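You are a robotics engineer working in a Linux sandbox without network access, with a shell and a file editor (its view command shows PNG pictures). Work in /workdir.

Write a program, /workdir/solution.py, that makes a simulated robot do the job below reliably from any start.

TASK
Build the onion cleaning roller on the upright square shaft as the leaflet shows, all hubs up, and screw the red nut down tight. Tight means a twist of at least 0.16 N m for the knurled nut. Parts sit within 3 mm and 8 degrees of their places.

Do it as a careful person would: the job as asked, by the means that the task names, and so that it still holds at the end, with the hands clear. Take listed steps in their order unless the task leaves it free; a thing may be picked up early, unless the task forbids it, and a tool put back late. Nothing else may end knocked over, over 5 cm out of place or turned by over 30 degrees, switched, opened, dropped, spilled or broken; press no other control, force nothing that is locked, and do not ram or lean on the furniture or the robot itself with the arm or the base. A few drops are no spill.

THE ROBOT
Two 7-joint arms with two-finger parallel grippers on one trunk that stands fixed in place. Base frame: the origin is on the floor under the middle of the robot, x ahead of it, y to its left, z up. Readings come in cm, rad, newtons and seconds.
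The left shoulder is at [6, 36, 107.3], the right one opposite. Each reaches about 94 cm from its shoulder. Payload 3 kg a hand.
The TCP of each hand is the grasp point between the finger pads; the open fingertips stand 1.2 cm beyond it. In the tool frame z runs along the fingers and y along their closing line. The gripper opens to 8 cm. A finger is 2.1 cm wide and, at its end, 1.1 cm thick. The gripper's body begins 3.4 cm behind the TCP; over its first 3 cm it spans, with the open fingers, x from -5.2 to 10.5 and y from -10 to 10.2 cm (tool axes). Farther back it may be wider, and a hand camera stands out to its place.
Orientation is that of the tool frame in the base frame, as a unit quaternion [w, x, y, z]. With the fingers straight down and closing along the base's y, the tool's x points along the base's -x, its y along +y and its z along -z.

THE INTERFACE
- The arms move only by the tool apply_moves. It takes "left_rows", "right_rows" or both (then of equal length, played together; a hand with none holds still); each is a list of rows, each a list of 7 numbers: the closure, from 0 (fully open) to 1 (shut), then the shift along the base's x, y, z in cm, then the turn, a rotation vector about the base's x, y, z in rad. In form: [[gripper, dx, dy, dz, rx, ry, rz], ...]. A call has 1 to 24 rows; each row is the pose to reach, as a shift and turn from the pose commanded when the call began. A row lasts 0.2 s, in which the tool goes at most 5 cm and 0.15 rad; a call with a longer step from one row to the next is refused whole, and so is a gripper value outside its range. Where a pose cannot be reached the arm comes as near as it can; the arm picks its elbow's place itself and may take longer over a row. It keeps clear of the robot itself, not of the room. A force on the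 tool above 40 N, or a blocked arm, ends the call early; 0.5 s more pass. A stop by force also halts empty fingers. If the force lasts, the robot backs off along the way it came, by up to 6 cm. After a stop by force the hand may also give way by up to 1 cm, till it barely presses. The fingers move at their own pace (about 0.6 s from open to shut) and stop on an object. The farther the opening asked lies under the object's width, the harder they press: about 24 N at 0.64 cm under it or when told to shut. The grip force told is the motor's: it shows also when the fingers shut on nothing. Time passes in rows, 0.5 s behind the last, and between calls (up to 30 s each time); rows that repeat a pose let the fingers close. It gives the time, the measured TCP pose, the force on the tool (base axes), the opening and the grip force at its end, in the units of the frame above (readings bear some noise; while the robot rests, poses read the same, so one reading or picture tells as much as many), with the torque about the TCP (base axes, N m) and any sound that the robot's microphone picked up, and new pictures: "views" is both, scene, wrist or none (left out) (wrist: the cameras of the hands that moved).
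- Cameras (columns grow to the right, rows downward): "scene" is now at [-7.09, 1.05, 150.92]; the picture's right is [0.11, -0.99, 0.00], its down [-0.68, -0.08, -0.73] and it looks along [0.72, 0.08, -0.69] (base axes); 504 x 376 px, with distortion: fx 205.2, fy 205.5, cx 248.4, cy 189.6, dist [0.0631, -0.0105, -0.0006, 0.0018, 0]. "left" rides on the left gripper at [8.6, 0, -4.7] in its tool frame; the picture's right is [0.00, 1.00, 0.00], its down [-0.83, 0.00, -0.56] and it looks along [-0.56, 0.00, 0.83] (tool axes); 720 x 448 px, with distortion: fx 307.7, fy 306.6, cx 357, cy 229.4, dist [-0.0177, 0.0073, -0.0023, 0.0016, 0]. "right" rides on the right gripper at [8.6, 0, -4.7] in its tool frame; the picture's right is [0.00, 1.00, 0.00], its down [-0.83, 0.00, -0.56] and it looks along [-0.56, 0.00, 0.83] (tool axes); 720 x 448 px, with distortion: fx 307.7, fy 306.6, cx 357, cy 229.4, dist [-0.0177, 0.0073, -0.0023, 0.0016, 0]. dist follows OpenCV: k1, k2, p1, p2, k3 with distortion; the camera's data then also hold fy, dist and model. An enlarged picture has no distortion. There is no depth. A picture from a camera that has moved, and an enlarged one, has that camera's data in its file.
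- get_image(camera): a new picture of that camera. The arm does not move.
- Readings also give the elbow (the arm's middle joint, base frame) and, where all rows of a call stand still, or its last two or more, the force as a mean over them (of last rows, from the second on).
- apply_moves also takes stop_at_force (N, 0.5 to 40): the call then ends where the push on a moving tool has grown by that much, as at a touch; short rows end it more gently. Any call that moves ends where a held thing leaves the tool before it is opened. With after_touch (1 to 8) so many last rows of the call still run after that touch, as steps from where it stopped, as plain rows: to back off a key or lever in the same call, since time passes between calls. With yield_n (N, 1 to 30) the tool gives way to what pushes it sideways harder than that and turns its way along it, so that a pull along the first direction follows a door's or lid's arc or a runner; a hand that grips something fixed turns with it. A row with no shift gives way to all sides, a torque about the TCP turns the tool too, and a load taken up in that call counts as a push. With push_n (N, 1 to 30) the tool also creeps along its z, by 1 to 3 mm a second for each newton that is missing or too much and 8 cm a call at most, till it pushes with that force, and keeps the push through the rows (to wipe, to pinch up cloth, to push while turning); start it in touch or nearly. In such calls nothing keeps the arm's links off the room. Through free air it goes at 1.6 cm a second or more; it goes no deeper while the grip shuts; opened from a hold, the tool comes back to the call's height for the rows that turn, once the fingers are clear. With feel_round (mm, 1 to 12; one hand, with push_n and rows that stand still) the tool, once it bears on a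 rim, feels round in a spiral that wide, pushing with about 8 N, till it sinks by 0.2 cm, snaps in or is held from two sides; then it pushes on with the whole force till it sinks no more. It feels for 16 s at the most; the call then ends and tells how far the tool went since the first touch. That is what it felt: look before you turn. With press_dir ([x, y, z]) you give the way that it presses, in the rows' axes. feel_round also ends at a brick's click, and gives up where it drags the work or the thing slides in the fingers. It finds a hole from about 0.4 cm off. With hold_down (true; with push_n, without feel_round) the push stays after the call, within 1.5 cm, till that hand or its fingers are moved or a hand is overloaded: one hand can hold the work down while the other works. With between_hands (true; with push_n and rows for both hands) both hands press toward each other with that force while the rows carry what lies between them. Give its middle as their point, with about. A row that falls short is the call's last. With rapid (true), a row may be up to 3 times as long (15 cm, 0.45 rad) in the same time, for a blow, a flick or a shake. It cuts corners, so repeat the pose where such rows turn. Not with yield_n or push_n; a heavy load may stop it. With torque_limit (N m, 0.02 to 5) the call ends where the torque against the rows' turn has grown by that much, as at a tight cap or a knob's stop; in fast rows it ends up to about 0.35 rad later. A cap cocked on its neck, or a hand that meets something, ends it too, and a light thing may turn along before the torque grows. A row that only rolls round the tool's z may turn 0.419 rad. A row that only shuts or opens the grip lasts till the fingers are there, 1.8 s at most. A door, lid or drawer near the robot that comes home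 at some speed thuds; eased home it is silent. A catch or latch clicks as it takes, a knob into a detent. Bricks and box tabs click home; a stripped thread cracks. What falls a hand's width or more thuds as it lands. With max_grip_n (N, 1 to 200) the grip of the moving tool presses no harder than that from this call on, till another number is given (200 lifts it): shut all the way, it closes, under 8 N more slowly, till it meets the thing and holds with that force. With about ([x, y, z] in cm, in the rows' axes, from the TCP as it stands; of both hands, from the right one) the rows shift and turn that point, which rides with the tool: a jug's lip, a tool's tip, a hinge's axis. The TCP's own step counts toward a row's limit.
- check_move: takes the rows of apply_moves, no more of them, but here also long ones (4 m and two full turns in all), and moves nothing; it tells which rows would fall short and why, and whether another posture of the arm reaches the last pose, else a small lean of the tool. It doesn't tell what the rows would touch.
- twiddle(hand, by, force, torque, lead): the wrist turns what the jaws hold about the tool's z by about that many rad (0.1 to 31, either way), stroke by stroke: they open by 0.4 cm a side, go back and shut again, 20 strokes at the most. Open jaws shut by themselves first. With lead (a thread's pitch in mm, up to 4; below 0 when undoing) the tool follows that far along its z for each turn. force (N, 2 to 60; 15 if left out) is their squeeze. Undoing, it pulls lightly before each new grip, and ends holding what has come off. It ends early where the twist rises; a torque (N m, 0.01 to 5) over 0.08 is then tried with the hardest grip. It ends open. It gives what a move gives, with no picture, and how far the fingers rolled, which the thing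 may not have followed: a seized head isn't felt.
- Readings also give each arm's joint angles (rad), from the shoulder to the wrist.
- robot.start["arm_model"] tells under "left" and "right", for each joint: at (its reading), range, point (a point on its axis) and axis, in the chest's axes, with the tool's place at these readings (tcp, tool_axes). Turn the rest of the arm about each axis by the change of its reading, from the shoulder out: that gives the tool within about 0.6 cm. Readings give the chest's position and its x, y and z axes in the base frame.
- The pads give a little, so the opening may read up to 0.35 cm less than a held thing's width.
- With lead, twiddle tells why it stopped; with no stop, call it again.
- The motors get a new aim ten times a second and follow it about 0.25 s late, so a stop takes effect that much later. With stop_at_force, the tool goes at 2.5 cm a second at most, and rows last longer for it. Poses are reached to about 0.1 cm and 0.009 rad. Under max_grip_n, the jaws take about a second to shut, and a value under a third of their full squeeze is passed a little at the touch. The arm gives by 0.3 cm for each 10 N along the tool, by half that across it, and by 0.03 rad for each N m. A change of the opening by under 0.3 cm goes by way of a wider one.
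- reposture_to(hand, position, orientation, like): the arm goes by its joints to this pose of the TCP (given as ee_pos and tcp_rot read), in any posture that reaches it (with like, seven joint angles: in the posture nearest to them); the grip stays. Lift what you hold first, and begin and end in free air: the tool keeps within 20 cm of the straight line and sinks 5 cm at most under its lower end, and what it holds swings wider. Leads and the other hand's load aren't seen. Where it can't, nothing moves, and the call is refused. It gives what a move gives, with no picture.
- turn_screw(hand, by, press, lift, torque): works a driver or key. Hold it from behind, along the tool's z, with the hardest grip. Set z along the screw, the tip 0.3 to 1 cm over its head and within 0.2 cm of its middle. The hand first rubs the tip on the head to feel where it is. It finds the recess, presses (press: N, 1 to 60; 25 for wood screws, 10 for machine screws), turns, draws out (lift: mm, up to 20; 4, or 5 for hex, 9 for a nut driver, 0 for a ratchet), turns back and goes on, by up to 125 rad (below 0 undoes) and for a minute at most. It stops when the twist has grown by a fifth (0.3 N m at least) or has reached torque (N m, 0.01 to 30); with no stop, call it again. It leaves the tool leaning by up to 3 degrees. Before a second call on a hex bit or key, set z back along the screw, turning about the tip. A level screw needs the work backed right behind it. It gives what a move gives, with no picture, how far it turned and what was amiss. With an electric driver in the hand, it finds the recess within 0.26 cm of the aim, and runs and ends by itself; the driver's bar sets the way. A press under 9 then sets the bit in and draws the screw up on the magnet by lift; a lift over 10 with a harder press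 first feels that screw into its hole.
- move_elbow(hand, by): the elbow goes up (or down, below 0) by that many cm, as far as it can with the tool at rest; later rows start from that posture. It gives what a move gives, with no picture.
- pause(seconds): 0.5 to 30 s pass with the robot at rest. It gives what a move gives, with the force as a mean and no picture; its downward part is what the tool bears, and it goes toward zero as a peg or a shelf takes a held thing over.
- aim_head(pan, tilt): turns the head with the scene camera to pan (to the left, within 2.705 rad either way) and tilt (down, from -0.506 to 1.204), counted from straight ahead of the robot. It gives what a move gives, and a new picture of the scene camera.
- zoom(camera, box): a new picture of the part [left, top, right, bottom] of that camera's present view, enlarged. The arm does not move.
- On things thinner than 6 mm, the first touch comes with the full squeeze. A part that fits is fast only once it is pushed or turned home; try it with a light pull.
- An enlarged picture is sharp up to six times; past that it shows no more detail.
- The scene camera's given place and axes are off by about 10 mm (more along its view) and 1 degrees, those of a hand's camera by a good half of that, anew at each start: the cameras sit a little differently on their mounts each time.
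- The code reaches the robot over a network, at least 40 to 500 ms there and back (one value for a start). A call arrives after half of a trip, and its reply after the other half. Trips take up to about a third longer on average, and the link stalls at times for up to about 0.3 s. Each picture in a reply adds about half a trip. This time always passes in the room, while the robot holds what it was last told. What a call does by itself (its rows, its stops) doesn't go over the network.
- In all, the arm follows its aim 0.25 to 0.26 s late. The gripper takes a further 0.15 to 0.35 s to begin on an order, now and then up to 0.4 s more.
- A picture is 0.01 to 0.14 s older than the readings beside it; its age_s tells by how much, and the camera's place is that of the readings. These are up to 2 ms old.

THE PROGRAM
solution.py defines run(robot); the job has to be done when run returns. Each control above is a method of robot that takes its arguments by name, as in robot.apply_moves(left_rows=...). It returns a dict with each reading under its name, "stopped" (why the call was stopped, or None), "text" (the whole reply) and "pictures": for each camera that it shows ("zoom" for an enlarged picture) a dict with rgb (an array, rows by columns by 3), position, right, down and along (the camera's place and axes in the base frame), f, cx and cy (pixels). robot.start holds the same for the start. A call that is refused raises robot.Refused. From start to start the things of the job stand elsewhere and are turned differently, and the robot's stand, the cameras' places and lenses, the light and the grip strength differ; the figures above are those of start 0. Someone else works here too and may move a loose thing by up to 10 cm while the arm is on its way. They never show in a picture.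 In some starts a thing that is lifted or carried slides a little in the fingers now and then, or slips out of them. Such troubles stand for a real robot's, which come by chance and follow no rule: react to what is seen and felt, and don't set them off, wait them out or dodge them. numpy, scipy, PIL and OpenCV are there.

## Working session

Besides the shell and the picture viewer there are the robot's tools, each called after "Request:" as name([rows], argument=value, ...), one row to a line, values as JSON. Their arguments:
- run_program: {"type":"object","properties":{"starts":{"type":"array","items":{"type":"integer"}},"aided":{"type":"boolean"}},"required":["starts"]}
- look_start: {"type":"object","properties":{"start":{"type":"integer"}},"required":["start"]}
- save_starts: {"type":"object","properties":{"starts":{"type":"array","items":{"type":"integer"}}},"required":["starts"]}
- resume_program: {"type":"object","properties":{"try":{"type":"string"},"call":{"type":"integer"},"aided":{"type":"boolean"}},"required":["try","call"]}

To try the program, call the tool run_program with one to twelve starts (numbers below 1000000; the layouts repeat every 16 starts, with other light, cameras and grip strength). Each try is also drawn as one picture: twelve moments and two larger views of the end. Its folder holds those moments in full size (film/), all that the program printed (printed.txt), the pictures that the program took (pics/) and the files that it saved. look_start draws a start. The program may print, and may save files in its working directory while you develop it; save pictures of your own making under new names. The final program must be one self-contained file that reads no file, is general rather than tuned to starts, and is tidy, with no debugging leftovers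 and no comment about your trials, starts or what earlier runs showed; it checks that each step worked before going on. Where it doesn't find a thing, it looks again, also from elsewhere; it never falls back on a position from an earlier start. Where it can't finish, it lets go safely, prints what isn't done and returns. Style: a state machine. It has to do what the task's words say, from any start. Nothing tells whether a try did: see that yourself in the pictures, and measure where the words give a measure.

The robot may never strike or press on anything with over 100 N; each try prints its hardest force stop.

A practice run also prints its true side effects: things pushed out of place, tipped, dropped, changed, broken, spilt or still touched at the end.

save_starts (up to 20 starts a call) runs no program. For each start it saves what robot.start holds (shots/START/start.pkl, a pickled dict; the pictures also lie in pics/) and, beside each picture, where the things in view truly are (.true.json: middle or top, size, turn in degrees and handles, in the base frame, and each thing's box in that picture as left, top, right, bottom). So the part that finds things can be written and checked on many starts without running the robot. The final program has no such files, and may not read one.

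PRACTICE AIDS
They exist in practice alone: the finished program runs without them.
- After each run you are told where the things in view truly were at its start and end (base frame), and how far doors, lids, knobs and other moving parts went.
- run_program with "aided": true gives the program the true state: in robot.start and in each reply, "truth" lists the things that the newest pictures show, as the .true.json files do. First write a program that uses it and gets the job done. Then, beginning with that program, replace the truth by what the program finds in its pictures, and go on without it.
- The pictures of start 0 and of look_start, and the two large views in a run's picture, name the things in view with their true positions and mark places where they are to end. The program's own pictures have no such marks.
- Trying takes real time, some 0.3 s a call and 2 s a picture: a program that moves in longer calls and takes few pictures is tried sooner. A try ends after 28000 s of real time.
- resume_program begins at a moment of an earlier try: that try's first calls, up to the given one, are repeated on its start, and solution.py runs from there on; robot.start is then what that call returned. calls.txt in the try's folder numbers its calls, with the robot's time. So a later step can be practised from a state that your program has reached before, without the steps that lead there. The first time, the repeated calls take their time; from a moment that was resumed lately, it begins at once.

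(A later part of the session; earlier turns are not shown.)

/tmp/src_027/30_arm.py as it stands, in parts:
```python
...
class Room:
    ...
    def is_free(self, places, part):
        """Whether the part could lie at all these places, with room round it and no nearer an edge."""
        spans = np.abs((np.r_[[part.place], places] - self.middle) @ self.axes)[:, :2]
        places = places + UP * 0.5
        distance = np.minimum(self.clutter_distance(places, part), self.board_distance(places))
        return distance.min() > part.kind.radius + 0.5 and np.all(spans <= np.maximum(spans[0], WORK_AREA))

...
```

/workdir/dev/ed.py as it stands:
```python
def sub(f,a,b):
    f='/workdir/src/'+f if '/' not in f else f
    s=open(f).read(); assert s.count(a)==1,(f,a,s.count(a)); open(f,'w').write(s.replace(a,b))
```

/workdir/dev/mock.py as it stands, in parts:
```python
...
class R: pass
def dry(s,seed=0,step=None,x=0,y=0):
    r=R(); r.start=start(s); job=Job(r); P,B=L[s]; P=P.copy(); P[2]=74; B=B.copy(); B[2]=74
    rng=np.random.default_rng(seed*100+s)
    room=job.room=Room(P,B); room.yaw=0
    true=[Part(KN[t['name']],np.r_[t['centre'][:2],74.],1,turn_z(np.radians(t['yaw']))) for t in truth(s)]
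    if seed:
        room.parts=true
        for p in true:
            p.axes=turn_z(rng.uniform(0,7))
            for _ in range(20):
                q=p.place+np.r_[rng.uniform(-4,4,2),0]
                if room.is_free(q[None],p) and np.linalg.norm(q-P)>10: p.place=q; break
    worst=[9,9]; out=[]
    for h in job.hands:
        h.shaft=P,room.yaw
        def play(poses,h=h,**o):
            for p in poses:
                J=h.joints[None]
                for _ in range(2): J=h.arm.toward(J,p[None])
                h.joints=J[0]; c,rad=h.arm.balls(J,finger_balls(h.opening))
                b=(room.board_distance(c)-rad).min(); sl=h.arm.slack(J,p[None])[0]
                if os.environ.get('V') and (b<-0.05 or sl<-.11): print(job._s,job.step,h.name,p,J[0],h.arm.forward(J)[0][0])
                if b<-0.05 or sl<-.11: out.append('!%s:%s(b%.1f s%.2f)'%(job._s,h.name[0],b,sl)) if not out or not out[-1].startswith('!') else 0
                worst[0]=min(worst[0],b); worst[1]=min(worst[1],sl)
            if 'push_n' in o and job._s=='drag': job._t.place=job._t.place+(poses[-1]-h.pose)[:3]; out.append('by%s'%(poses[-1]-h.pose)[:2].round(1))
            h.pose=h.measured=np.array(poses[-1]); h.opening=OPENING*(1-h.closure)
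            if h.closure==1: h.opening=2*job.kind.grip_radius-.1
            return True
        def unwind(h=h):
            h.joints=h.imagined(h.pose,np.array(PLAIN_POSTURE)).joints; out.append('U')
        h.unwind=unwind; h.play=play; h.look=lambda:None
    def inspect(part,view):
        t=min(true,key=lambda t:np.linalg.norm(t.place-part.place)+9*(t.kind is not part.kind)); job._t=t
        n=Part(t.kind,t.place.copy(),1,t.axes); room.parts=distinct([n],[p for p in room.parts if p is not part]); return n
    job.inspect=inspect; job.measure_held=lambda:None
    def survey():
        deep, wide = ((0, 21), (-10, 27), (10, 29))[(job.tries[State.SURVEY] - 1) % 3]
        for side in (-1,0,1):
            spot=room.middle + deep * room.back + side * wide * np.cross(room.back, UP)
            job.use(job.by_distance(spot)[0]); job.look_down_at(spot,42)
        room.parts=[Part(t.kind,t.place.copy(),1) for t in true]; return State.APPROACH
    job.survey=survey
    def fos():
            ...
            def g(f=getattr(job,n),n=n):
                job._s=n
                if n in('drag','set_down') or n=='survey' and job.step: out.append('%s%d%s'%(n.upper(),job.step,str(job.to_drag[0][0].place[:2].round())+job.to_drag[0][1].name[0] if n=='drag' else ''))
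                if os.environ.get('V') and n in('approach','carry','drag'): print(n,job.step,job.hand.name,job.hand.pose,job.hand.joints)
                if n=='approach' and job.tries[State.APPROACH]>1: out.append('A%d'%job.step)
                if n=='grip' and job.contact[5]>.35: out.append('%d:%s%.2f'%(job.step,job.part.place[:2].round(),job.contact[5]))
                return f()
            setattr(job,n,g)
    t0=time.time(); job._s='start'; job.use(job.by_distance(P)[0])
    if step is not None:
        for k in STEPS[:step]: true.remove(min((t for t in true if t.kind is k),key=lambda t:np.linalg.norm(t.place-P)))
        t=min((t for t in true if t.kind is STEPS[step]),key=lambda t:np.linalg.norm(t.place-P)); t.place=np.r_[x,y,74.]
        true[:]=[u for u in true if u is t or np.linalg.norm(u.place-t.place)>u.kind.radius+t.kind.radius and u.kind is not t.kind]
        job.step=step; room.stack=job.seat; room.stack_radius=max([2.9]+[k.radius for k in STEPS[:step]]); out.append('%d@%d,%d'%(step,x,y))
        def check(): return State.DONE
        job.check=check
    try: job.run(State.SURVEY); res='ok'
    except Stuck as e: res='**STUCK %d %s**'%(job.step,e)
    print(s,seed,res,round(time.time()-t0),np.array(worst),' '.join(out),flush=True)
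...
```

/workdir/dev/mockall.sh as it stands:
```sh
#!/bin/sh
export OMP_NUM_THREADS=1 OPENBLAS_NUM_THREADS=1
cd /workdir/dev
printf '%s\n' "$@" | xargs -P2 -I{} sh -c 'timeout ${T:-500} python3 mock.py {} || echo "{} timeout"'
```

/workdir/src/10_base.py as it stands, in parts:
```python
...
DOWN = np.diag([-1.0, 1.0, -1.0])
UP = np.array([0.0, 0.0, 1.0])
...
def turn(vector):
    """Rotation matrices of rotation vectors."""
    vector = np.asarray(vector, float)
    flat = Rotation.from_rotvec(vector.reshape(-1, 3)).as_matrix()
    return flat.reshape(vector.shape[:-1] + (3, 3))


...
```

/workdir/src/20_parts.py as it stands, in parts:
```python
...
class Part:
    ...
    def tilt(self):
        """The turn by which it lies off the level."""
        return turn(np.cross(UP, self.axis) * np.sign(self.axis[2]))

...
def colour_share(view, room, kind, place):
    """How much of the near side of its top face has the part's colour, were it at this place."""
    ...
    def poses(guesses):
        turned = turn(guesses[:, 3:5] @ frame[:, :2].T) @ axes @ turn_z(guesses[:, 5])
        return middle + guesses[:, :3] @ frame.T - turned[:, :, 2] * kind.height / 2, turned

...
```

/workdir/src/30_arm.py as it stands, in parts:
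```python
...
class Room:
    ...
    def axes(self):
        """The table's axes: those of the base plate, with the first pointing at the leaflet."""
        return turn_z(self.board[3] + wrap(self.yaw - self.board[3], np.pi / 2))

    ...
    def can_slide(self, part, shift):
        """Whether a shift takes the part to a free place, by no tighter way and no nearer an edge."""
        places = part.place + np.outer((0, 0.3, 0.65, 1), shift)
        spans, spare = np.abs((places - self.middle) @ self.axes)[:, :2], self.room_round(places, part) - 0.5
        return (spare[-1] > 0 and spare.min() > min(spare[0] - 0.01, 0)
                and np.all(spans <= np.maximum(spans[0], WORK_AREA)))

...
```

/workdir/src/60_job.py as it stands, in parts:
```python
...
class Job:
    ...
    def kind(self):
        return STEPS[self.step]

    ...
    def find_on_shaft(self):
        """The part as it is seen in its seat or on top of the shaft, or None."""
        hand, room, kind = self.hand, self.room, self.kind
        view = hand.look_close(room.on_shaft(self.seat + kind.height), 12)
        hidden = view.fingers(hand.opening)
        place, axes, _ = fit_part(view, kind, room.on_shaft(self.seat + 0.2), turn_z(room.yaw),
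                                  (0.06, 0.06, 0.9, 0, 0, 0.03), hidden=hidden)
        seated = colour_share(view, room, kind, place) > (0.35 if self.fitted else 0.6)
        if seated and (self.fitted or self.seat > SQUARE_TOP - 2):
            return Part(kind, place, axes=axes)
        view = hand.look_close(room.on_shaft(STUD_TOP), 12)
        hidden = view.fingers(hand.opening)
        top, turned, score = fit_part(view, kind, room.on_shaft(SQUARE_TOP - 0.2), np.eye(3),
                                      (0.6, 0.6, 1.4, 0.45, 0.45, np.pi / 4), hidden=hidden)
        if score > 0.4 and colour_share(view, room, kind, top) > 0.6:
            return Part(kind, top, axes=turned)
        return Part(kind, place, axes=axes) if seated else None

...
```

```bash
cd /workdir && PYTHONPATH=dev python3 - <<'P'
from ed import sub
sub('60_job.py', '(0.6, 0.6, 1.4, 0.45, 0.45, np.pi / 4), hidden=hidden)\n        if score > 0.4 and colour_share(view, room, kind, top) > 0.6:', '(0.6, 0.6, 1.4, 0.55, 0.55, np.pi / 4), hidden=hidden)\n        if score > 0.42 and colour_share(view, room, kind, top) > 0.4:')
m='/workdir/dev/mock.py'
sub(m,'def dry(s,seed=0,step=None,x=0,y=0):','def dry(s,seed=0,step=None,x=0,y=0,mode=0):')
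sub(m,'if room.is_free(q[None],p) and','if room.can_slide(p,q-p.place) and')
sub(m,"out.append('by%s'%(poses[-1]-h.pose)[:2].round(1))","out.append('by%s'%(poses[-1]-h.pose)[:2].round(1)); job._t.axes=job._t.tilt.T@job._t.axes; job._t.place[2]=74")
sub(m,"h.opening=2*job.kind.grip_radius-.1","h.opening=6 if job._s=='turn_over' else 2*job.kind.grip_radius-.1")
sub(m,"    job.inspect=inspect;","    job.inspect=job.relist=inspect;")
sub(m,"                return f()","                if n=='turn_over': out.append('TURN%s%s->%s'%(job.hand.name[0],job.contact[[0,1,3]].round(1),job.tipping[-1][[0,1,3]].round(1))); job._t.place=np.r_[job.tipping[-1][:2],74.]; job._t.axes=np.eye(3)\n                return f()")
sub(m,"        true[:]=[u for","        if mode&2: d=(t.place-P)/np.linalg.norm(t.place-P); t.place[2]+=.6; t.axes=turn(np.cross(UP,d)*.18)@t.axes\n        if mode&1: t.axes=t.axes@DOWN\n        true[:]=[u for")
sub(m,"and u.kind is not t.kind]","and (u.kind is not t.kind)]")
P
T=280 timeout 575 dev/mockall.sh 0:0:1:65:-11:1 0:0:1:82:-11:1 0:0:2:58:33:1 3:0:8:80:17:1 4:0:4:64:30:1 15:0:6:78:20:1 0:0:2:65:12:2 15:0:4:69:21:2 15:0:1:73:11:2 0:0:10:67:12:2 0:0:11:74:4:3 14:0:2:78:-14:1
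```

```text
0 0 ok 12 [2.5  0.07] 1@82,-11 SURVEY1 A1 A1 TURNr[ 81.9 -11.    3.3]->[ 75.5 -10.5   1.8] A1
0 0 ok 11 [7.11 0.34] 2@58,33 SURVEY2 A2 TURNl[58.  30.  -1.6]->[70.5 24.5 -1.8] A2
0 0 ok 32 [9.   0.34] 1@65,-11 SURVEY1 A1 A1 DRAG1[ 65. -11.]r by[-7.5 -2.7] A1 TURNr[ 57.4 -13.7   2.5]->[ 65.5 -15.5   1.9] A1
3 0 ok 10 [5.66 0.25] 8@80,17 SURVEY8 A8 TURNl[78.5 19.6  2.1]->[65. 25. -2.] A8
4 0 ok 9 [9.  0.4] 4@64,30 SURVEY4 A4 TURNl[61.8 28.  -2.4]->[66.5 23.5 -1.5] A4
0 0 ok 3 [9.   0.34] 2@65,12 SURVEY2 A2
15 0 ok 4 [8.25 0.23] 4@69,21 SURVEY4 A4 4:[69. 21.]0.62
15 0 ok 23 [2.47 0.36] 6@78,20 SURVEY6 A6 A6 DRAG6[78. 20.]l by[-4.   6.9] A6 TURNl[74.  29.9  1.6]->[70.  39.  -1.4] A6
0 0 ok 18 [9.   0.34] 10@67,12 SURVEY10 A10 DRAG10[67. 12.]l by[-1.4  7.9] A10
15 0 ok 39 [5.3  0.16] 1@73,11 SURVEY1 A1 DRAG1[73. 11.]l DRAG1[73. 11.]r by[ 1.4 -7.9] A1
14 0 ok 232 [2.96 0.09] U 2@78,-14 SURVEY2 A2 U A2 DRAG2[ 78. -14.]r by[ 5.1 -6.1] A2 A2 DRAG2[ 83. -20.]r by[ 4.3 -2.5] A2 A2 DRAG2[ 87. -23.]r by[-5.1  6.1] A2 TURNr[ 80.5 -14.2   2.2]->[ 79.  -15.5   1.7] A2
0:0:11:74:4:3 timeout
```

```bash
cd /workdir; ls; ls dev src; wc -l src/*.py; cat build.sh; cat dev/drop.py; cat dev/mockall.sh
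```

```text
build.sh
dev
mont.py
pics
runs
shots
solution.py
src
start0
v
dev:
a1.py
a2.py
a3.py
a4.py
a5.py
a6.py
a7.py
a8.py
a9.py
common.py
debug.py
drop.py
e1.py
e2.py
e3.py
ed.py
geo.py
kin.py
layouts.pkl
lib.py
mock.py
mockall.sh
resume.py
show.py
slips.py
src_027
stop3.py
sum.sh
t1.py
t10.py
t11.py
t12.py
t13.py
t14.py
t15.py
t16.py
t17.py
t18.py
t19.py
t2.py
t20.py
t21.py
t22.py
t23.py
t24.py
t25.py
t26.py
t3.py
t30.py
t31.py
t32.py
t33.py
t34.py
t35.py
t36.py
t37.py
t38.py
t39.py
t4.py
t40.py
t41.py
t42.py
t43.py
t44.py
t45.py
t46.py
t47.py
t5.py
t6.py
t7.py
t8.py
t9.py
x1.py

src:
10_base.py
20_parts.py
30_arm.py
40_plan.py
50_hand.py
60_job.py
  321 src/10_base.py
  252 src/20_parts.py
  188 src/30_arm.py
  163 src/40_plan.py
  104 src/50_hand.py
  600 src/60_job.py
 1628 total
#!/bin/sh
# build.sh [final]
cd /workdir
python3 - "$1" <<'P'
import sys, glob
s='\n\n'.join(open(f).read().rstrip('\n')+'\n' for f in sorted(glob.glob('src/*.py')))
if sys.argv[1]!='final': s+=open('dev/debug.py').read()
if sys.argv[1] not in ('final',''): s+=open(sys.argv[1]).read()
open('solution.py','w').write(s); compile(s,'solution.py','exec'); print(len(s.splitlines()),'lines')
P


# ---- DROP HARNESS (practice only) ----
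_RNG = np.random.default_rng(int(_time.time() * 1e3) % 2**31)
_DROPPED = set(); _P = [0.6]; _KINDS = [None]
_spy_get = _Spy.__getattr__
def _get(s, name):
    call = _spy_get(s, name)
    if name != 'apply_moves': return call
    def g(**kw):
        job = _JOB[0]
        if job is not None and job._state == 'carry' and job.step not in _DROPPED and job.step >= 1 and job.held is not None:
            h = job.hand; rows = np.array(kw[h.name + '_rows']); xy = h.pose[:2] + rows[:, 1:3]
            d = np.linalg.norm(xy - job.room.foot[:2], axis=1)
            if d[-1] < 2 and len(rows) > 6:
                _DROPPED.add(job.step)
                if _RNG.random() < _P[0] and (_KINDS[0] is None or job.kind in _KINDS[0]):
                    k = int(np.argmax(d < _RNG.uniform(1, 12)))
                    rows[k:, 0] = 1 - (job.opening + 0.5) / 8
                    kw[h.name + '_rows'] = rows.tolist(); _say('FORCED DROP', job.step, job.kind.name, 'at', round(d[k], 1))
        return call(**kw)
    return g
_Spy.__getattr__ = _get
TRIES[State.SURVEY] = 3; TRIES[State.GRIP] = 4
#!/bin/sh
export OMP_NUM_THREADS=1 OPENBLAS_NUM_THREADS=1
cd /workdir/dev
printf '%s\n' "$@" | xargs -P2 -I{} sh -c 'timeout ${T:-500} python3 mock.py {} || echo "{} timeout"'
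```

```bash
cd /workdir; cat src/60_job.py
```

```text
# ----------------------------------------------------------------------------- the job

class State(Enum):
    FIND_SHAFT = auto()
    SURVEY = auto()
    APPROACH = auto()
    DRAG = auto()
    TURN_OVER = auto()
    GRIP = auto()
    CARRY = auto()
    SET_DOWN = auto()
    THREAD = auto()
    SET_NUT = auto()
    TIGHTEN = auto()
    CHECK = auto()
    DONE = auto()


# How often a state may be entered during one step of the leaflet; eight times if not listed.
TRIES = {State.FIND_SHAFT: 5, State.APPROACH: 40, State.DRAG: 24, State.GRIP: 12, State.CARRY: 24,
         State.CHECK: 16}


class Stuck(Exception):
    """The job cannot go on."""


class Job:
    """The state machine; each state is the method of its name and returns the next state."""

    def __init__(self, robot):
        self.robot = robot
        self.hands = [Hand(robot, name) for name in HANDS]
        self.hand = None            # the working hand
        self.room = None
        self.views = []             # the pictures in which the shaft is sought
        self.step = 0
        self.tries = Counter()
        self.part = None            # the part that is being fetched
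        self.to_drag = []           # the drags that may bring it within reach
        self.contact = None         # the pose that grips it
        self.tipping = None         # the way on from there, if it is to be turned over
        self.missed = []            # the poses at which this step's grips have failed
        self.taken_from = None      # the part and the pose at which it left the table
        self.held = None            # its place and axes in the tool frame, while it is held
        self.over_shaft = None      # the pose that holds it over the shaft
        self.fitted = False         # whether it was felt to go on the shaft
        self.unseen = False         # whether the last look did not show it there
        self.nut_height = None

    def run(self, state=State.FIND_SHAFT):
        while state is not State.DONE:
            self.tries[state] += 1
            if self.tries[state] > TRIES.get(state, 8):
                raise Stuck(f"{state.name.lower()} did not succeed")
            state = getattr(self, state.name.lower())()

    def give_up(self):
        """Puts down what is held and takes the hand away."""
        if self.held is not None:
            self.set_down()
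        if self.hand is not None:
            self.rest(self.hand)

    @property
    def kind(self):
        return STEPS[self.step]

    @property
    def seat(self):
        """The height at which this step's part belongs."""
        return SEAT + sum(kind.height for kind in STEPS[:self.step])

    @property
    def opening(self):
        return 2 * (self.kind.grip_radius + FINGER_GAP)

    # ------------------------------------------------------------------ moving about

    def other(self, hand):
        return self.hands[1 - HANDS.index(hand.name)]

    def by_distance(self, point):
        return sorted(self.hands, key=lambda hand: np.linalg.norm(hand.arm.shoulder - point))

    def rest_pose(self, hand):
        return np.r_[hand.arm.shoulder[:2] + [38, 0], self.room.table + TRAVEL + 12, 0, 0, 0]

    def rest(self, hand):
        """Takes a hand out of the way; on the way there, its elbow is brought in."""
        if self.is_resting(hand):
            return
        pose = self.rest_pose(hand)
        pose[3] = min(hand.yaws(0.1), key=lambda yaw: abs(wrap(yaw)))
        hand.follow([aloft(hand.pose, self.room.table + TRAVEL), pose + np.r_[11, 0, 0, 0, 0, 0]])
        if abs(hand.joints[2]) > 0.2:
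            hand.unwind()
        hand.follow([pose])

    def is_resting(self, hand):
        return np.linalg.norm((hand.pose - self.rest_pose(hand))[:3]) < 2

    def rehearse(self, hand, costs, board_gap=0.8):
        idle = self.rest_pose(self.other(hand))[:3] + 10 * UP
        return Rehearsal(hand, self.room, idle, costs, board_gap)

    def reach(self, poses, costs):
        """Takes the empty hand to the best of these poses; tells whether it got there."""
        way = self.rehearse(self.hand, costs).travel(poses, finger_balls(OPENING)).best()
        return way is not None and self.hand.follow(way)

    def use(self, hand):
        """Makes this the working hand, with the other at rest and its camera calibrated."""
        if hand is not self.hand:
            self.rest(self.other(hand))
            self.hand = hand
        if hand.shaft is None:
            self.calibrate_camera()
        self.room.foot, self.room.yaw = hand.shaft

    # ------------------------------------------------------------------ looking

    def calibrate_camera(self):
        """Looks at the base plate's screws from the poses that tell most about the camera's mount."""
        hand, room, sightings = self.hand, self.room, []
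        random, count = np.random.default_rng(0), 600
        middle, known = room.on_shaft(SCREW_TOP), np.eye(9)
        hand.aim_fingers(OPENING)
        for _ in range(30):
            bold = min(len(sightings) + 2, 4) / 4
            poses = viewpoints(middle, random.choice(hand.yaws(0.1), count),
                               random.uniform(-0.55, 0.55, (count, 3)) * [bold, bold, 0],
                               random.uniform((-0.6, -0.45, 1), (0.6, 0.1, 1), (count, 3)),
                               random.uniform(30, 46, count))
            eyes = poses[:, :3] + tool_axes(poses) @ CAMERA_PLACE - middle
            poses = poses[(poses[:, 2] > room.table + TRAVEL + 4 * (len(sightings) < 3))
                          & (np.hypot(eyes[:, 0], eyes[:, 1]) < 0.6 * bold * eyes[:, 2])]
            screws = middle + CORNERS * SCREW_HALF
            doubt = np.trace(np.linalg.inv(known + information(poses, screws)), axis1=1, axis2=2)
            if not self.reach(poses, 8 * np.log(doubt)):
                continue
            view = hand.look_close(middle, 20 if len(sightings) < 3 else 18)
            found = find_screws(view, middle)
            if len(found) < 3:
                continue
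            sightings = sightings[-7:] + [(view, found)]
            mount, centre, yaw, misfit = calibrate(sightings, middle)
            if np.any(np.abs(mount) > MOUNT_PLAY):      # something else was taken for a screw
                sightings.clear()
                continue
            hand.mount, middle = mount, centre
            known = known + information(hand.measured[None], screws)[0]
            if len(sightings) >= 6 and misfit < 0.5:
                hand.shaft = middle - UP * SCREW_TOP, yaw
                return
        raise Stuck(f"the {hand.name} camera could not measure the shaft's base plate")

    def look_down_at(self, point, height):
        """A picture of the table round a point, from as straight above as the arm allows."""
        hand = self.hand
        hand.aim_fingers(OPENING)
        yaws, leans, aims = combinations(hand.yaws(0.3), (0.0, 0.3, 0.6), (-0.35, 0.0))
        poses = viewpoints(point, yaws, turn_z(yaws)[:, :, 1] * leans[:, None],
                           np.c_[0 * aims, aims, 1 + 0 * aims], height)
        self.reach(poses, 4 * np.abs(leans - aims - 0.6) - aims)
        return hand.look()

    def relist(self, part, view):
        """Lists anew what a near picture shows round a part; gives the part if it is still there."""
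        room = self.room
        seen = find_parts(view, room, part.place, 9, self.hand.opening)
        room.parts = distinct(seen, [other for other in room.parts if other is not part])
        return next((other for other in seen
                     if other.kind is part.kind and np.linalg.norm(other.place - part.place) < 2.2), None)

    def inspect(self, part, view):
        """The part as measured in a near picture, or None where it has gone."""
        room, found = self.room, self.relist(part, view)
        measured = found or Part(part.kind, part.place)
        if measure_loose(view, room, measured, view.fingers(self.hand.opening)) and found is None:
            room.parts = distinct([measured], room.parts)   # a sheen has hidden its colour
            return measured
        return found

    def measure_held(self):
        """Measures where the part sits in the fingers; it may have slid down or swung."""
        hand, kind, (place, axes) = self.hand, self.kind, self.held
        view = hand.look_close(hand.measured[:3] + tool_axes(hand.measured) @ (place + axes[:, 2]), 8)
        tcp, tool = view.tool()
        pose = tcp + tool @ place - 0.25 * UP, tool @ axes
        for spread in ((0.6, 0.1, 0.7, 0.01, 0.2, 0.3), (0.9, 0.1, 0.9, 0.01, 0.6, 0.5)):
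            place, axes, score = fit_part(view, kind, *pose, spread, tool, view.fingers(hand.opening))
            if score > 0.35:
                break
        self.held = (place - tcp) @ tool, tool.T @ axes

    def find_on_shaft(self):
        """The part as it is seen in its seat or on top of the shaft, or None."""
        hand, room, kind = self.hand, self.room, self.kind
        view = hand.look_close(room.on_shaft(self.seat + kind.height), 12)
        hidden = view.fingers(hand.opening)
        place, axes, _ = fit_part(view, kind, room.on_shaft(self.seat + 0.2), turn_z(room.yaw),
                                  (0.06, 0.06, 0.9, 0, 0, 0.03), hidden=hidden)
        seated = colour_share(view, room, kind, place) > (0.35 if self.fitted else 0.6)
        if seated and (self.fitted or self.seat > SQUARE_TOP - 2):
            return Part(kind, place, axes=axes)
        view = hand.look_close(room.on_shaft(STUD_TOP), 12)
        hidden = view.fingers(hand.opening)
        top, turned, score = fit_part(view, kind, room.on_shaft(SQUARE_TOP - 0.2), np.eye(3),
                                      (0.6, 0.6, 1.4, 0.55, 0.55, np.pi / 4), hidden=hidden)
        if score > 0.42 and colour_share(view, room, kind, top) > 0.4:
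            return Part(kind, top, axes=turned)
        return Part(kind, place, axes=axes) if seated else None

    # ------------------------------------------------------------------ choosing ways

    def choose(self, parts):
        """The first of these parts that a hand can grip, as (part, hand, way), or None."""
        for part in parts:
            for hand in self.by_distance(part.place):
                way = self.plan_turning(hand, part) if part.hub_down else self.plan_grip(hand, part)
                if way is not None:
                    return part, hand, way
        return None

    def plan_grip(self, hand, part, on_shaft=False):
        """A way to a grip on the part from which the hand can go on to thread it, or None."""
        yaws, leans = combinations(hand.yaws(0.15), LEANS)
        poses, fingers = grip_poses(part, yaws, leans), finger_balls(self.opening)
        costs = 3 * leans + sum(20 * (apart(poses, missed) < 4) for missed in self.missed)
        rehearsal = self.rehearse(hand, costs).travel(backed_off(poses, HOVER), fingers)
        rehearsal.go(poses, fingers, part, on_shaft)
        for way, joints in islice(rehearsal.ranked(), 10):
            if on_shaft or self.can_thread(hand, joints, way[-1], part):
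                return way
        return None

    def can_thread(self, hand, joints, contact, part):
        """Whether the hand, having gripped the part at contact, can take it to the shaft."""
        lifted = hand.imagined(backed_off(contact, HOVER / 2), joints)
        square = part.kind.square and part.axes is not None
        return self.plan_placing(lifted, as_held(part, contact), square=square, part=part) is not None

    def plan_turning(self, hand, part):
        """A way that grips a hub-down part by its rim and holds it, tipped, over a free spot; or None."""
        room, grips = self.room, rim_poses(part, hand.yaws(np.pi / 4))
        deep, wide = combinations((-10, -5, 0, 5, 10), np.arange(-25, 26, 5))
        spots = room.middle + np.c_[deep, wide, 0 * deep] @ room.axes.T
        merits = self.ease(part, spots) + 3 * np.minimum(room.room_round(spots, part), 5)
        grip, spot, yaws = combinations(np.arange(len(grips)), np.argsort(-merits)[:8], hand.yaws(0.45))
        in_hand = np.r_[finger_balls(OPENING), part_balls(part.kind, *as_held(part, grips[0]))]
        hover = backed_off(grips[grip], HOVER)
        ends = np.c_[spots[spot] + UP * TIP_HEIGHT, yaws, 0 * yaws, np.full(len(yaws), TIP_LEAN)]
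        rehearsal = self.rehearse(hand, -0.3 * merits[spot]).travel(hover, in_hand, part)
        rehearsal.go(grips[grip], in_hand, part).go(hover, in_hand, part)
        return rehearsal.travel(ends, in_hand, part).best()

    def ease(self, part, places):
        """How good these places are for a part: near an arm, and clear of what hems it in."""
        room = self.room
        reach = np.min([np.linalg.norm(places - hand.arm.shoulder, axis=1) for hand in self.hands], 0)
        ease = (np.minimum((room.board[:3] - places) @ room.back, 12)
                + np.minimum(np.linalg.norm(places - room.foot, axis=1), 20) - np.maximum(reach - 84, 0))
        if part.kind is not self.kind:      # it only lies in the way
            ease += np.minimum(np.linalg.norm(places - self.part.place, axis=1), 24)
        return ease

    def plan_drag(self, hand, part, board_gap):
        """A way to draw a part to where it can be gripped, or else to an easier place; or None."""
        room, start, axes, next_best = self.room, part.place, part.axes, None
        angles, distances = combinations(np.arange(18) * np.pi / 9, (8, 5))
        shifts = turn_z(angles) @ room.back * distances[:, None]
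        gains = self.ease(part, start + shifts) - self.ease(part, start[None])
        for gain, shift in sorted(zip(gains, shifts), key=lambda pair: -pair[0]):
            if not room.can_slide(part, shift):
                continue
            part.place, part.axes = np.r_[(start + shift)[:2], room.table], part.tilt.T @ axes
            frees = self.choose([part]) is not None if part.kind is self.kind else gain > 1
            part.place, part.axes = start, axes
            if frees or (gain > 1 and next_best is None):
                way = self.plan_stroke(hand, part, shift, board_gap)
                if way is not None and frees:
                    return way
                next_best = next_best or way
        return next_best

    def plan_stroke(self, hand, part, shift, board_gap):
        """A way that sets a fingertip on the part and draws it by this shift, or None."""
        fingers = finger_balls(OPENING)
        yaws, leans, sides = combinations(hand.yaws(0.1), np.linspace(0.2, 0.9, 8), (-1, 1))
        poses = np.concatenate([touch_poses(point, yaws, leans, sides) for point in drag_points(part, shift)])
        ends = poses + np.r_[shift, 0, 0, 0]
        rehearsal = self.rehearse(hand, poses[:, 5], board_gap).travel(raised(ends, 1.5), fingers, part)
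        for pose in (raised(poses, 1.5), poses, ends):
            rehearsal.go(pose, fingers, part)
        return rehearsal.best()

    def list_drags(self, part):
        """Lists the drags that may free a part, each as (part, hand, gap to keep from the leaflet).
< truncated lines 300-306 >
...= [hand for hand in self.by_distance(part.place)
                 if np.linalg.norm(hand.arm.shoulder - part.place) < 99]
        near = sorted((other for other in self.room.parts if 0 < distance(other) < 20), key=distance)
        self.part = part
        self.to_drag = ([(part, hand, 0.1) for hand in hands]
                        + [(other, self.by_distance(other.place)[0], 0.3) for other in near[:2]]
                        + [(part, hand, gap) for gap in (-0.6, -1.5) for hand in hands])
        return State.DRAG if self.to_drag else State.SURVEY

    def plan_placing(self, hand, held, spot=None, square=False, part=None):
        """A way that holds the part upright over the shaft, or a spot on the table, and lowers it.

        With square, its bore is lined up with the shaft; part is given while it lies on the table.
        """
        (place, axes), on_shaft = held, spot is None
        target = self.room.on_shaft(STUD_TOP + 2) if on_shaft else spot + 3 * UP
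        now = tool_axes(hand.pose) @ axes
        first, count = (self.room.yaw, 4) if square else (np.arctan2(now[1, 0], now[0, 0]), 16)
        tools = turn_z(first + np.arange(count) * 2 * np.pi / count) @ axes.T
        poses = pose_of(target - tools @ place, tools, hand.pose[3])
        poses = np.concatenate([poses + [0, 0, 0, turns * 2 * np.pi, 0, 0] for turns in (-1, 0, 1)])
        poses = poses[np.abs(poses[:, 3] - hand.yaws(0.1).mean()) < 3.7]
        in_hand = np.r_[finger_balls(2 * self.kind.grip_radius), part_balls(self.kind, place, axes)]
        rehearsal = self.rehearse(hand, -2.0 * (apart(poses, hand.pose) < 3))
        rehearsal.travel(poses, in_hand, part)
        return rehearsal.go(raised(poses, -6.5 if on_shaft else -3), in_hand, None, on_shaft).best()

    # ------------------------------------------------------------------ holding

    def holds(self):
        return abs(self.hand.opening - 2 * self.kind.grip_radius + 0.13) < 0.3

    def let_go(self):
        self.hand.set_fingers(self.opening)
        self.held = None

    def held_height(self):
        """The height of the held part's underside over the table."""
        pose = self.hand.measured
        return pose[2] + tool_axes(pose)[2] @ self.held[0] - self.room.table

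    def lower_to(self, height, stride, force, give_way=False):
        """Lowers the held part, from where the hand was pushed to if it is to give way.

        Tells whether it got there untouched.
        """
        goal = raised(self.hand.pose, height - self.held_height())
        if give_way:
            goal[:2] = self.hand.measured[:2]
        return self.hand.follow([goal], stride, stop_at_force=force)

    # ------------------------------------------------------------------ the states

    def find_shaft(self):
        """Finds the base plate and the leaflet in the first pictures, or by looking round."""
        attempt = self.tries[State.FIND_SHAFT]
        if attempt == 1:
            pictures = list(self.robot.start["pictures"].values())
        else:
            pan = (0.0, 0.7, -0.7, 0.0)[attempt - 2]
            pictures = [self.robot.aim_head(pan=pan, tilt=0.8)["pictures"]["scene"]]
            for hand in self.hands:
                hand.follow([np.r_[hand.arm.shoulder[:2] + [42, 0], hand.pose[2], pan, 0, 0.1 * attempt]])
                pictures.append(hand.look().picture)
        self.views = self.views[-3:] + [View(picture) for picture in pictures]
        plate = find_plate(self.views)
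        board = None if plate is None else find_board(self.views, plate - UP * PLATE_TOP)
        if board is None:
            return State.FIND_SHAFT
        self.room = Room(plate - UP * PLATE_TOP, board)
        self.use(self.by_distance(plate)[0])
        return State.SURVEY

    def survey(self):
        """Lists the loose parts; each new survey looks from other places."""
        room, seen, views = self.room, [], []
        deep, wide = ((0, 21), (-10, 27), (10, 29))[(self.tries[State.SURVEY] - 1) % 3]
        spots = room.middle + deep * room.back + np.outer((-wide, 0, wide), np.cross(room.back, UP))
        for spot in sorted(spots, key=lambda spot: self.by_distance(spot)[0] is not self.hand):
            self.use(self.by_distance(spot)[0])
            views.append(self.look_down_at(spot, 42))
            seen += find_parts(views[-1], room, spot, 27, self.hand.opening)
        room.parts = distinct(seen)
        room.board = find_board(views, room.foot, room.board)
        return State.APPROACH

    def approach(self):
        """Chooses a part and a way to it, goes over it and measures it."""
        if abs(self.hand.joints[2]) > 0.8:      # the elbow has swung far out
            self.rest(self.hand)
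        parts = sorted((part for part in self.room.parts if part.kind is self.kind),
                       key=lambda part: np.linalg.norm(part.place - self.room.foot))
        if len(parts) < (1 if self.tries[State.SURVEY] else STEPS[self.step:].count(self.kind)):
            return State.SURVEY
        # The growing stack would shut the nearest part in, so the others wait till dragging fails.
        choice = self.choose(parts if self.tries[State.DRAG] > 3 else parts[:1])
        if choice is None:
            if self.is_resting(self.hand):
                return self.list_drags(parts[0])
            self.rest(self.hand)    # more may be in reach from there
            return State.APPROACH
        part, hand, way = choice
        calibrated = hand.shaft is not None
        self.use(hand)
        hand.aim_fingers(OPENING if part.hub_down else self.opening)
        if not (calibrated and hand.follow(way[:3])):
            return State.APPROACH
        self.part = self.inspect(part, hand.look())
        if self.part is None or not self.part.lies_like(part):
            return State.APPROACH
        self.contact, self.tipping = way[3] + np.r_[self.part.place - part.place, 0, 0, 0], way[4:]
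        if part.hub_down:
            return State.TURN_OVER
        return State.GRIP if self.can_thread(hand, hand.joints, self.contact, self.part) else State.APPROACH

    def drag(self):
        """Presses a fingertip on a part that is out of reach or in the way, and draws it along."""
        part, hand, board_gap = self.to_drag.pop(0)
        self.use(hand)
        part = self.inspect(part, self.look_down_at(part.place, 34))
        if part is None:
            return State.APPROACH
        way = self.plan_drag(hand, part, board_gap)
        if way is None:
            return State.DRAG if self.to_drag else State.SURVEY
        near, above, touch, end = way[2:]
        if (hand.follow(way[:2]) and hand.follow([near], 0.5, stop_at_force=6)
                and hand.follow([above], 0.5, stop_at_force=6)):
            hand.follow([raised(touch, 0.3)], stride=0.2, stop_at_force=4)
            rows = [hand.pose] * 8 + leg(hand.pose, hand.pose + end - touch, 0.55, 1)
            hand.play(rows, push_n=4, press_dir=[0, 0, -1])     # presses first, then draws
            hand.reset()
            part.place = part.place + (hand.pose - touch)[:3] * [0.5, 0.5, 0]
        hand.follow([aloft(near, hand.pose[2]), way[1]], stride=2.0)
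        self.relist(part, self.look_down_at(part.place, 34))
        return State.APPROACH

    def turn_over(self):
        """Grips a hub-down part by its rim, tips it past upright and lets it fall on its flat side."""
        hand, part = self.hand, self.part
        if (hand.follow([self.contact], stride=0.4, stop_at_force=6) and hand.set_fingers(0)
                and hand.opening > 5 and hand.follow(self.tipping[:-1], stride=2.5)):
            hand.follow(self.tipping[-1:], stride=0.5, stop_at_force=6)
            part.place, part.axes = np.r_[hand.pose[:2], self.room.table], None
        hand.set_fingers(OPENING)
        hand.follow([raised(hand.pose, HOVER)], stride=1.0, stop_at_force=8)
        self.relist(part, self.look_down_at(part.place, 34))
        return State.APPROACH

    def grip(self):
        hand, part = self.hand, self.part
        down = (hand.follow([backed_off(self.contact, 2.4)])
                and hand.follow([self.contact], stride=0.4, stop_at_force=6))
        if not (down and hand.set_fingers(0) and self.holds()):
            self.let_go()
            hand.follow([backed_off(self.contact, HOVER)])
            self.missed.append(self.contact)
            if part not in self.room.parts:
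                return State.CHECK
            return State.APPROACH if len(self.missed) % 3 else self.list_drags(part)
        self.held = as_held(part, hand.measured)
        if part in self.room.parts:     # else it hangs on the shaft, and has to go straight up
            self.room.parts.remove(part)
            self.taken_from = part, self.contact
            hand.follow([backed_off(self.contact, HOVER / 2)])
        else:
            hand.follow([raised(self.contact, HOVER)], stride=1.0)
        return State.CARRY

    def carry(self):
        """Takes the part over the shaft and lines it up, as it is seen to sit in the fingers."""
        hand = self.hand
        if not self.holds():
            self.let_go()
            return State.CHECK
        way = self.plan_placing(hand, self.held, square=self.kind.square)
        if way is None:
            return State.SET_DOWN
        if hand.follow(way[:-1]) and self.holds():
            self.measure_held()
            way = self.plan_placing(hand, self.held, square=self.kind.square)
            if way is not None and apart(way[-2], hand.pose) < 0.9:
                self.over_shaft = way[-2]
                return State.SET_NUT if self.kind is NUT else State.THREAD
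        return State.CARRY

    def set_down(self):
        """Puts the part back where it was taken from, to be gripped anew."""
        hand, height, (part, contact) = self.hand, self.room.table + TRAVEL, self.taken_from
        way = (self.plan_placing(hand, self.held, part.place)
               or [aloft(hand.pose, height), aloft(contact, height), raised(contact, 3), contact])
        hand.follow(way[:2])
        hand.follow([way[2]], stride=0.5, stop_at_force=8)
        hand.follow([way[3]], stride=0.3, stop_at_force=4)
        self.let_go()
        hand.follow([raised(hand.pose, 3), way[1]])
        part.axes = None
        self.room.parts.append(part)
        return self.list_drags(part) if contact[5] > 0.2 else State.APPROACH

    def thread(self):
        """Lowers the part on the shaft as far as the hand's palm allows, and lets it slide home."""
        hand, (place, axes) = self.hand, self.held
        palm = (PALM + place[2] - 0.6) / -axes[2, 2]
        release = max(self.seat + 0.1, STUD_TOP - palm, SQUARE_TOP - self.kind.height - 1.2)
        deep_enough = max(release + 0.3, SQUARE_TOP - 0.9)
        if hand.follow([raised(self.over_shaft, -1.0)]) and self.lower_to(SQUARE_TOP + 0.8, 0.5, 6):
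            for touches in range(4):    # at each touch the shaft's taper draws the hand to the middle
                if (self.lower_to(release, 0.25, 8, touches > 0) or self.held_height() < deep_enough
                        or not self.holds()):
                    break
        if self.holds() and self.held_height() > deep_enough:
            hand.follow([self.over_shaft], stride=1.0)
            return State.CARRY
        self.fitted = self.holds()
        self.let_go()
        return State.CHECK

    def set_nut(self):
        """Sets the nut on the stud and feels that the stud is in its bore."""
        hand, on_stud = self.hand, STUD_TOP - 0.45
        if hand.follow([raised(self.over_shaft, -1.0)]):
            self.lower_to(self.seat, 0.12, 3)
        if self.holds() and on_stud < self.held_height() < STUD_TOP + 0.5:
            hand.play([hand.pose] * 5, push_n=6, press_dir=[0, 0, -1], feel_round=4)
            hand.reset()
        if not self.holds():
            return State.CARRY
        if self.held_height() > on_stud:
            hand.follow([self.over_shaft], stride=1.0)
            return State.CARRY
        self.nut_height, self.held = self.held_height(), None
        return State.TIGHTEN

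    def tighten(self):
        """Turns the nut down, stroke by stroke, till the twist rises to what is asked."""
        hand, room = self.hand, self.room
        upright = np.r_[room.on_shaft(self.nut_height + 1.65), hand.pose[3], 0, 0]
        askew = np.abs((upright - hand.pose) * [1, 1, 0.3, 5, 5, 5]).max() > 0.2
        if askew or hand.opening > self.opening - 0.5:
            self.let_go()
            hand.follow([aloft(hand.pose, upright[2] + 2), raised(upright, 2)])
            hand.follow([upright], stride=0.4, stop_at_force=6)
        for _ in range(5):
            reply = self.robot.twiddle(hand=hand.name, by=31, force=SQUEEZE, torque=TWIST,
                                       lead=THREAD_PITCH_MM)
            hand.read(reply)
            hand.reset()
            if reply["stopped"]:
                break
        self.fitted = "torque asked for" in (reply["stopped"] or "")
        self.let_go()
        return State.CHECK

    def check(self):
        """Looks whether the part lies in its seat; only then does the next step begin."""
        hand, room, kind = self.hand, self.room, self.kind
        height = room.table + TRAVEL + 1
        hand.follow([aloft(hand.pose, height)])
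        if apart(hand.pose, np.r_[room.foot[:2], height, hand.pose[3], 0, 0]) > 3 or self.unseen:
            yaws = hand.yaws(0.3)
            self.reach(np.array([np.r_[room.foot[:2], height, yaw, 0, 0] for yaw in yaws]),
                       3 * np.abs(np.abs(yaws - hand.pose[3]) - 1.2 * self.unseen))
        part = self.find_on_shaft()
        self.unseen = part is None and (self.fitted or not self.unseen)
        if part is None:
            return State.CHECK if self.unseen else State.SURVEY
        above = part.place[2] - room.table - self.seat
        if kind is NUT and not (self.fitted and above < 0.4):
            self.nut_height = self.seat + above
            return State.TIGHTEN
        if above > 0.7:
            way = self.plan_grip(hand, part, on_shaft=True)
            hand.aim_fingers(self.opening)
            if way is None or not hand.follow(way[:3]):
                return State.CHECK
            self.part, self.contact, self.fitted = part, way[3], False
            return State.GRIP
        self.step, self.fitted, self.missed = self.step + 1, False, []
        self.tries.clear()
        room.stack, room.stack_radius = self.seat, max(room.stack_radius, kind.radius)
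        if self.step < len(STEPS):
            return State.APPROACH
        self.rest(hand)
        return State.DONE


def run(robot):
    job = Job(robot)
    try:
        job.run()
    except (Stuck, robot.Refused) as reason:
        print(f"Not done: {reason}. Still to fit: {', '.join(kind.name for kind in STEPS[job.step:])}.")
        with suppress(robot.Refused):
            job.give_up()
```

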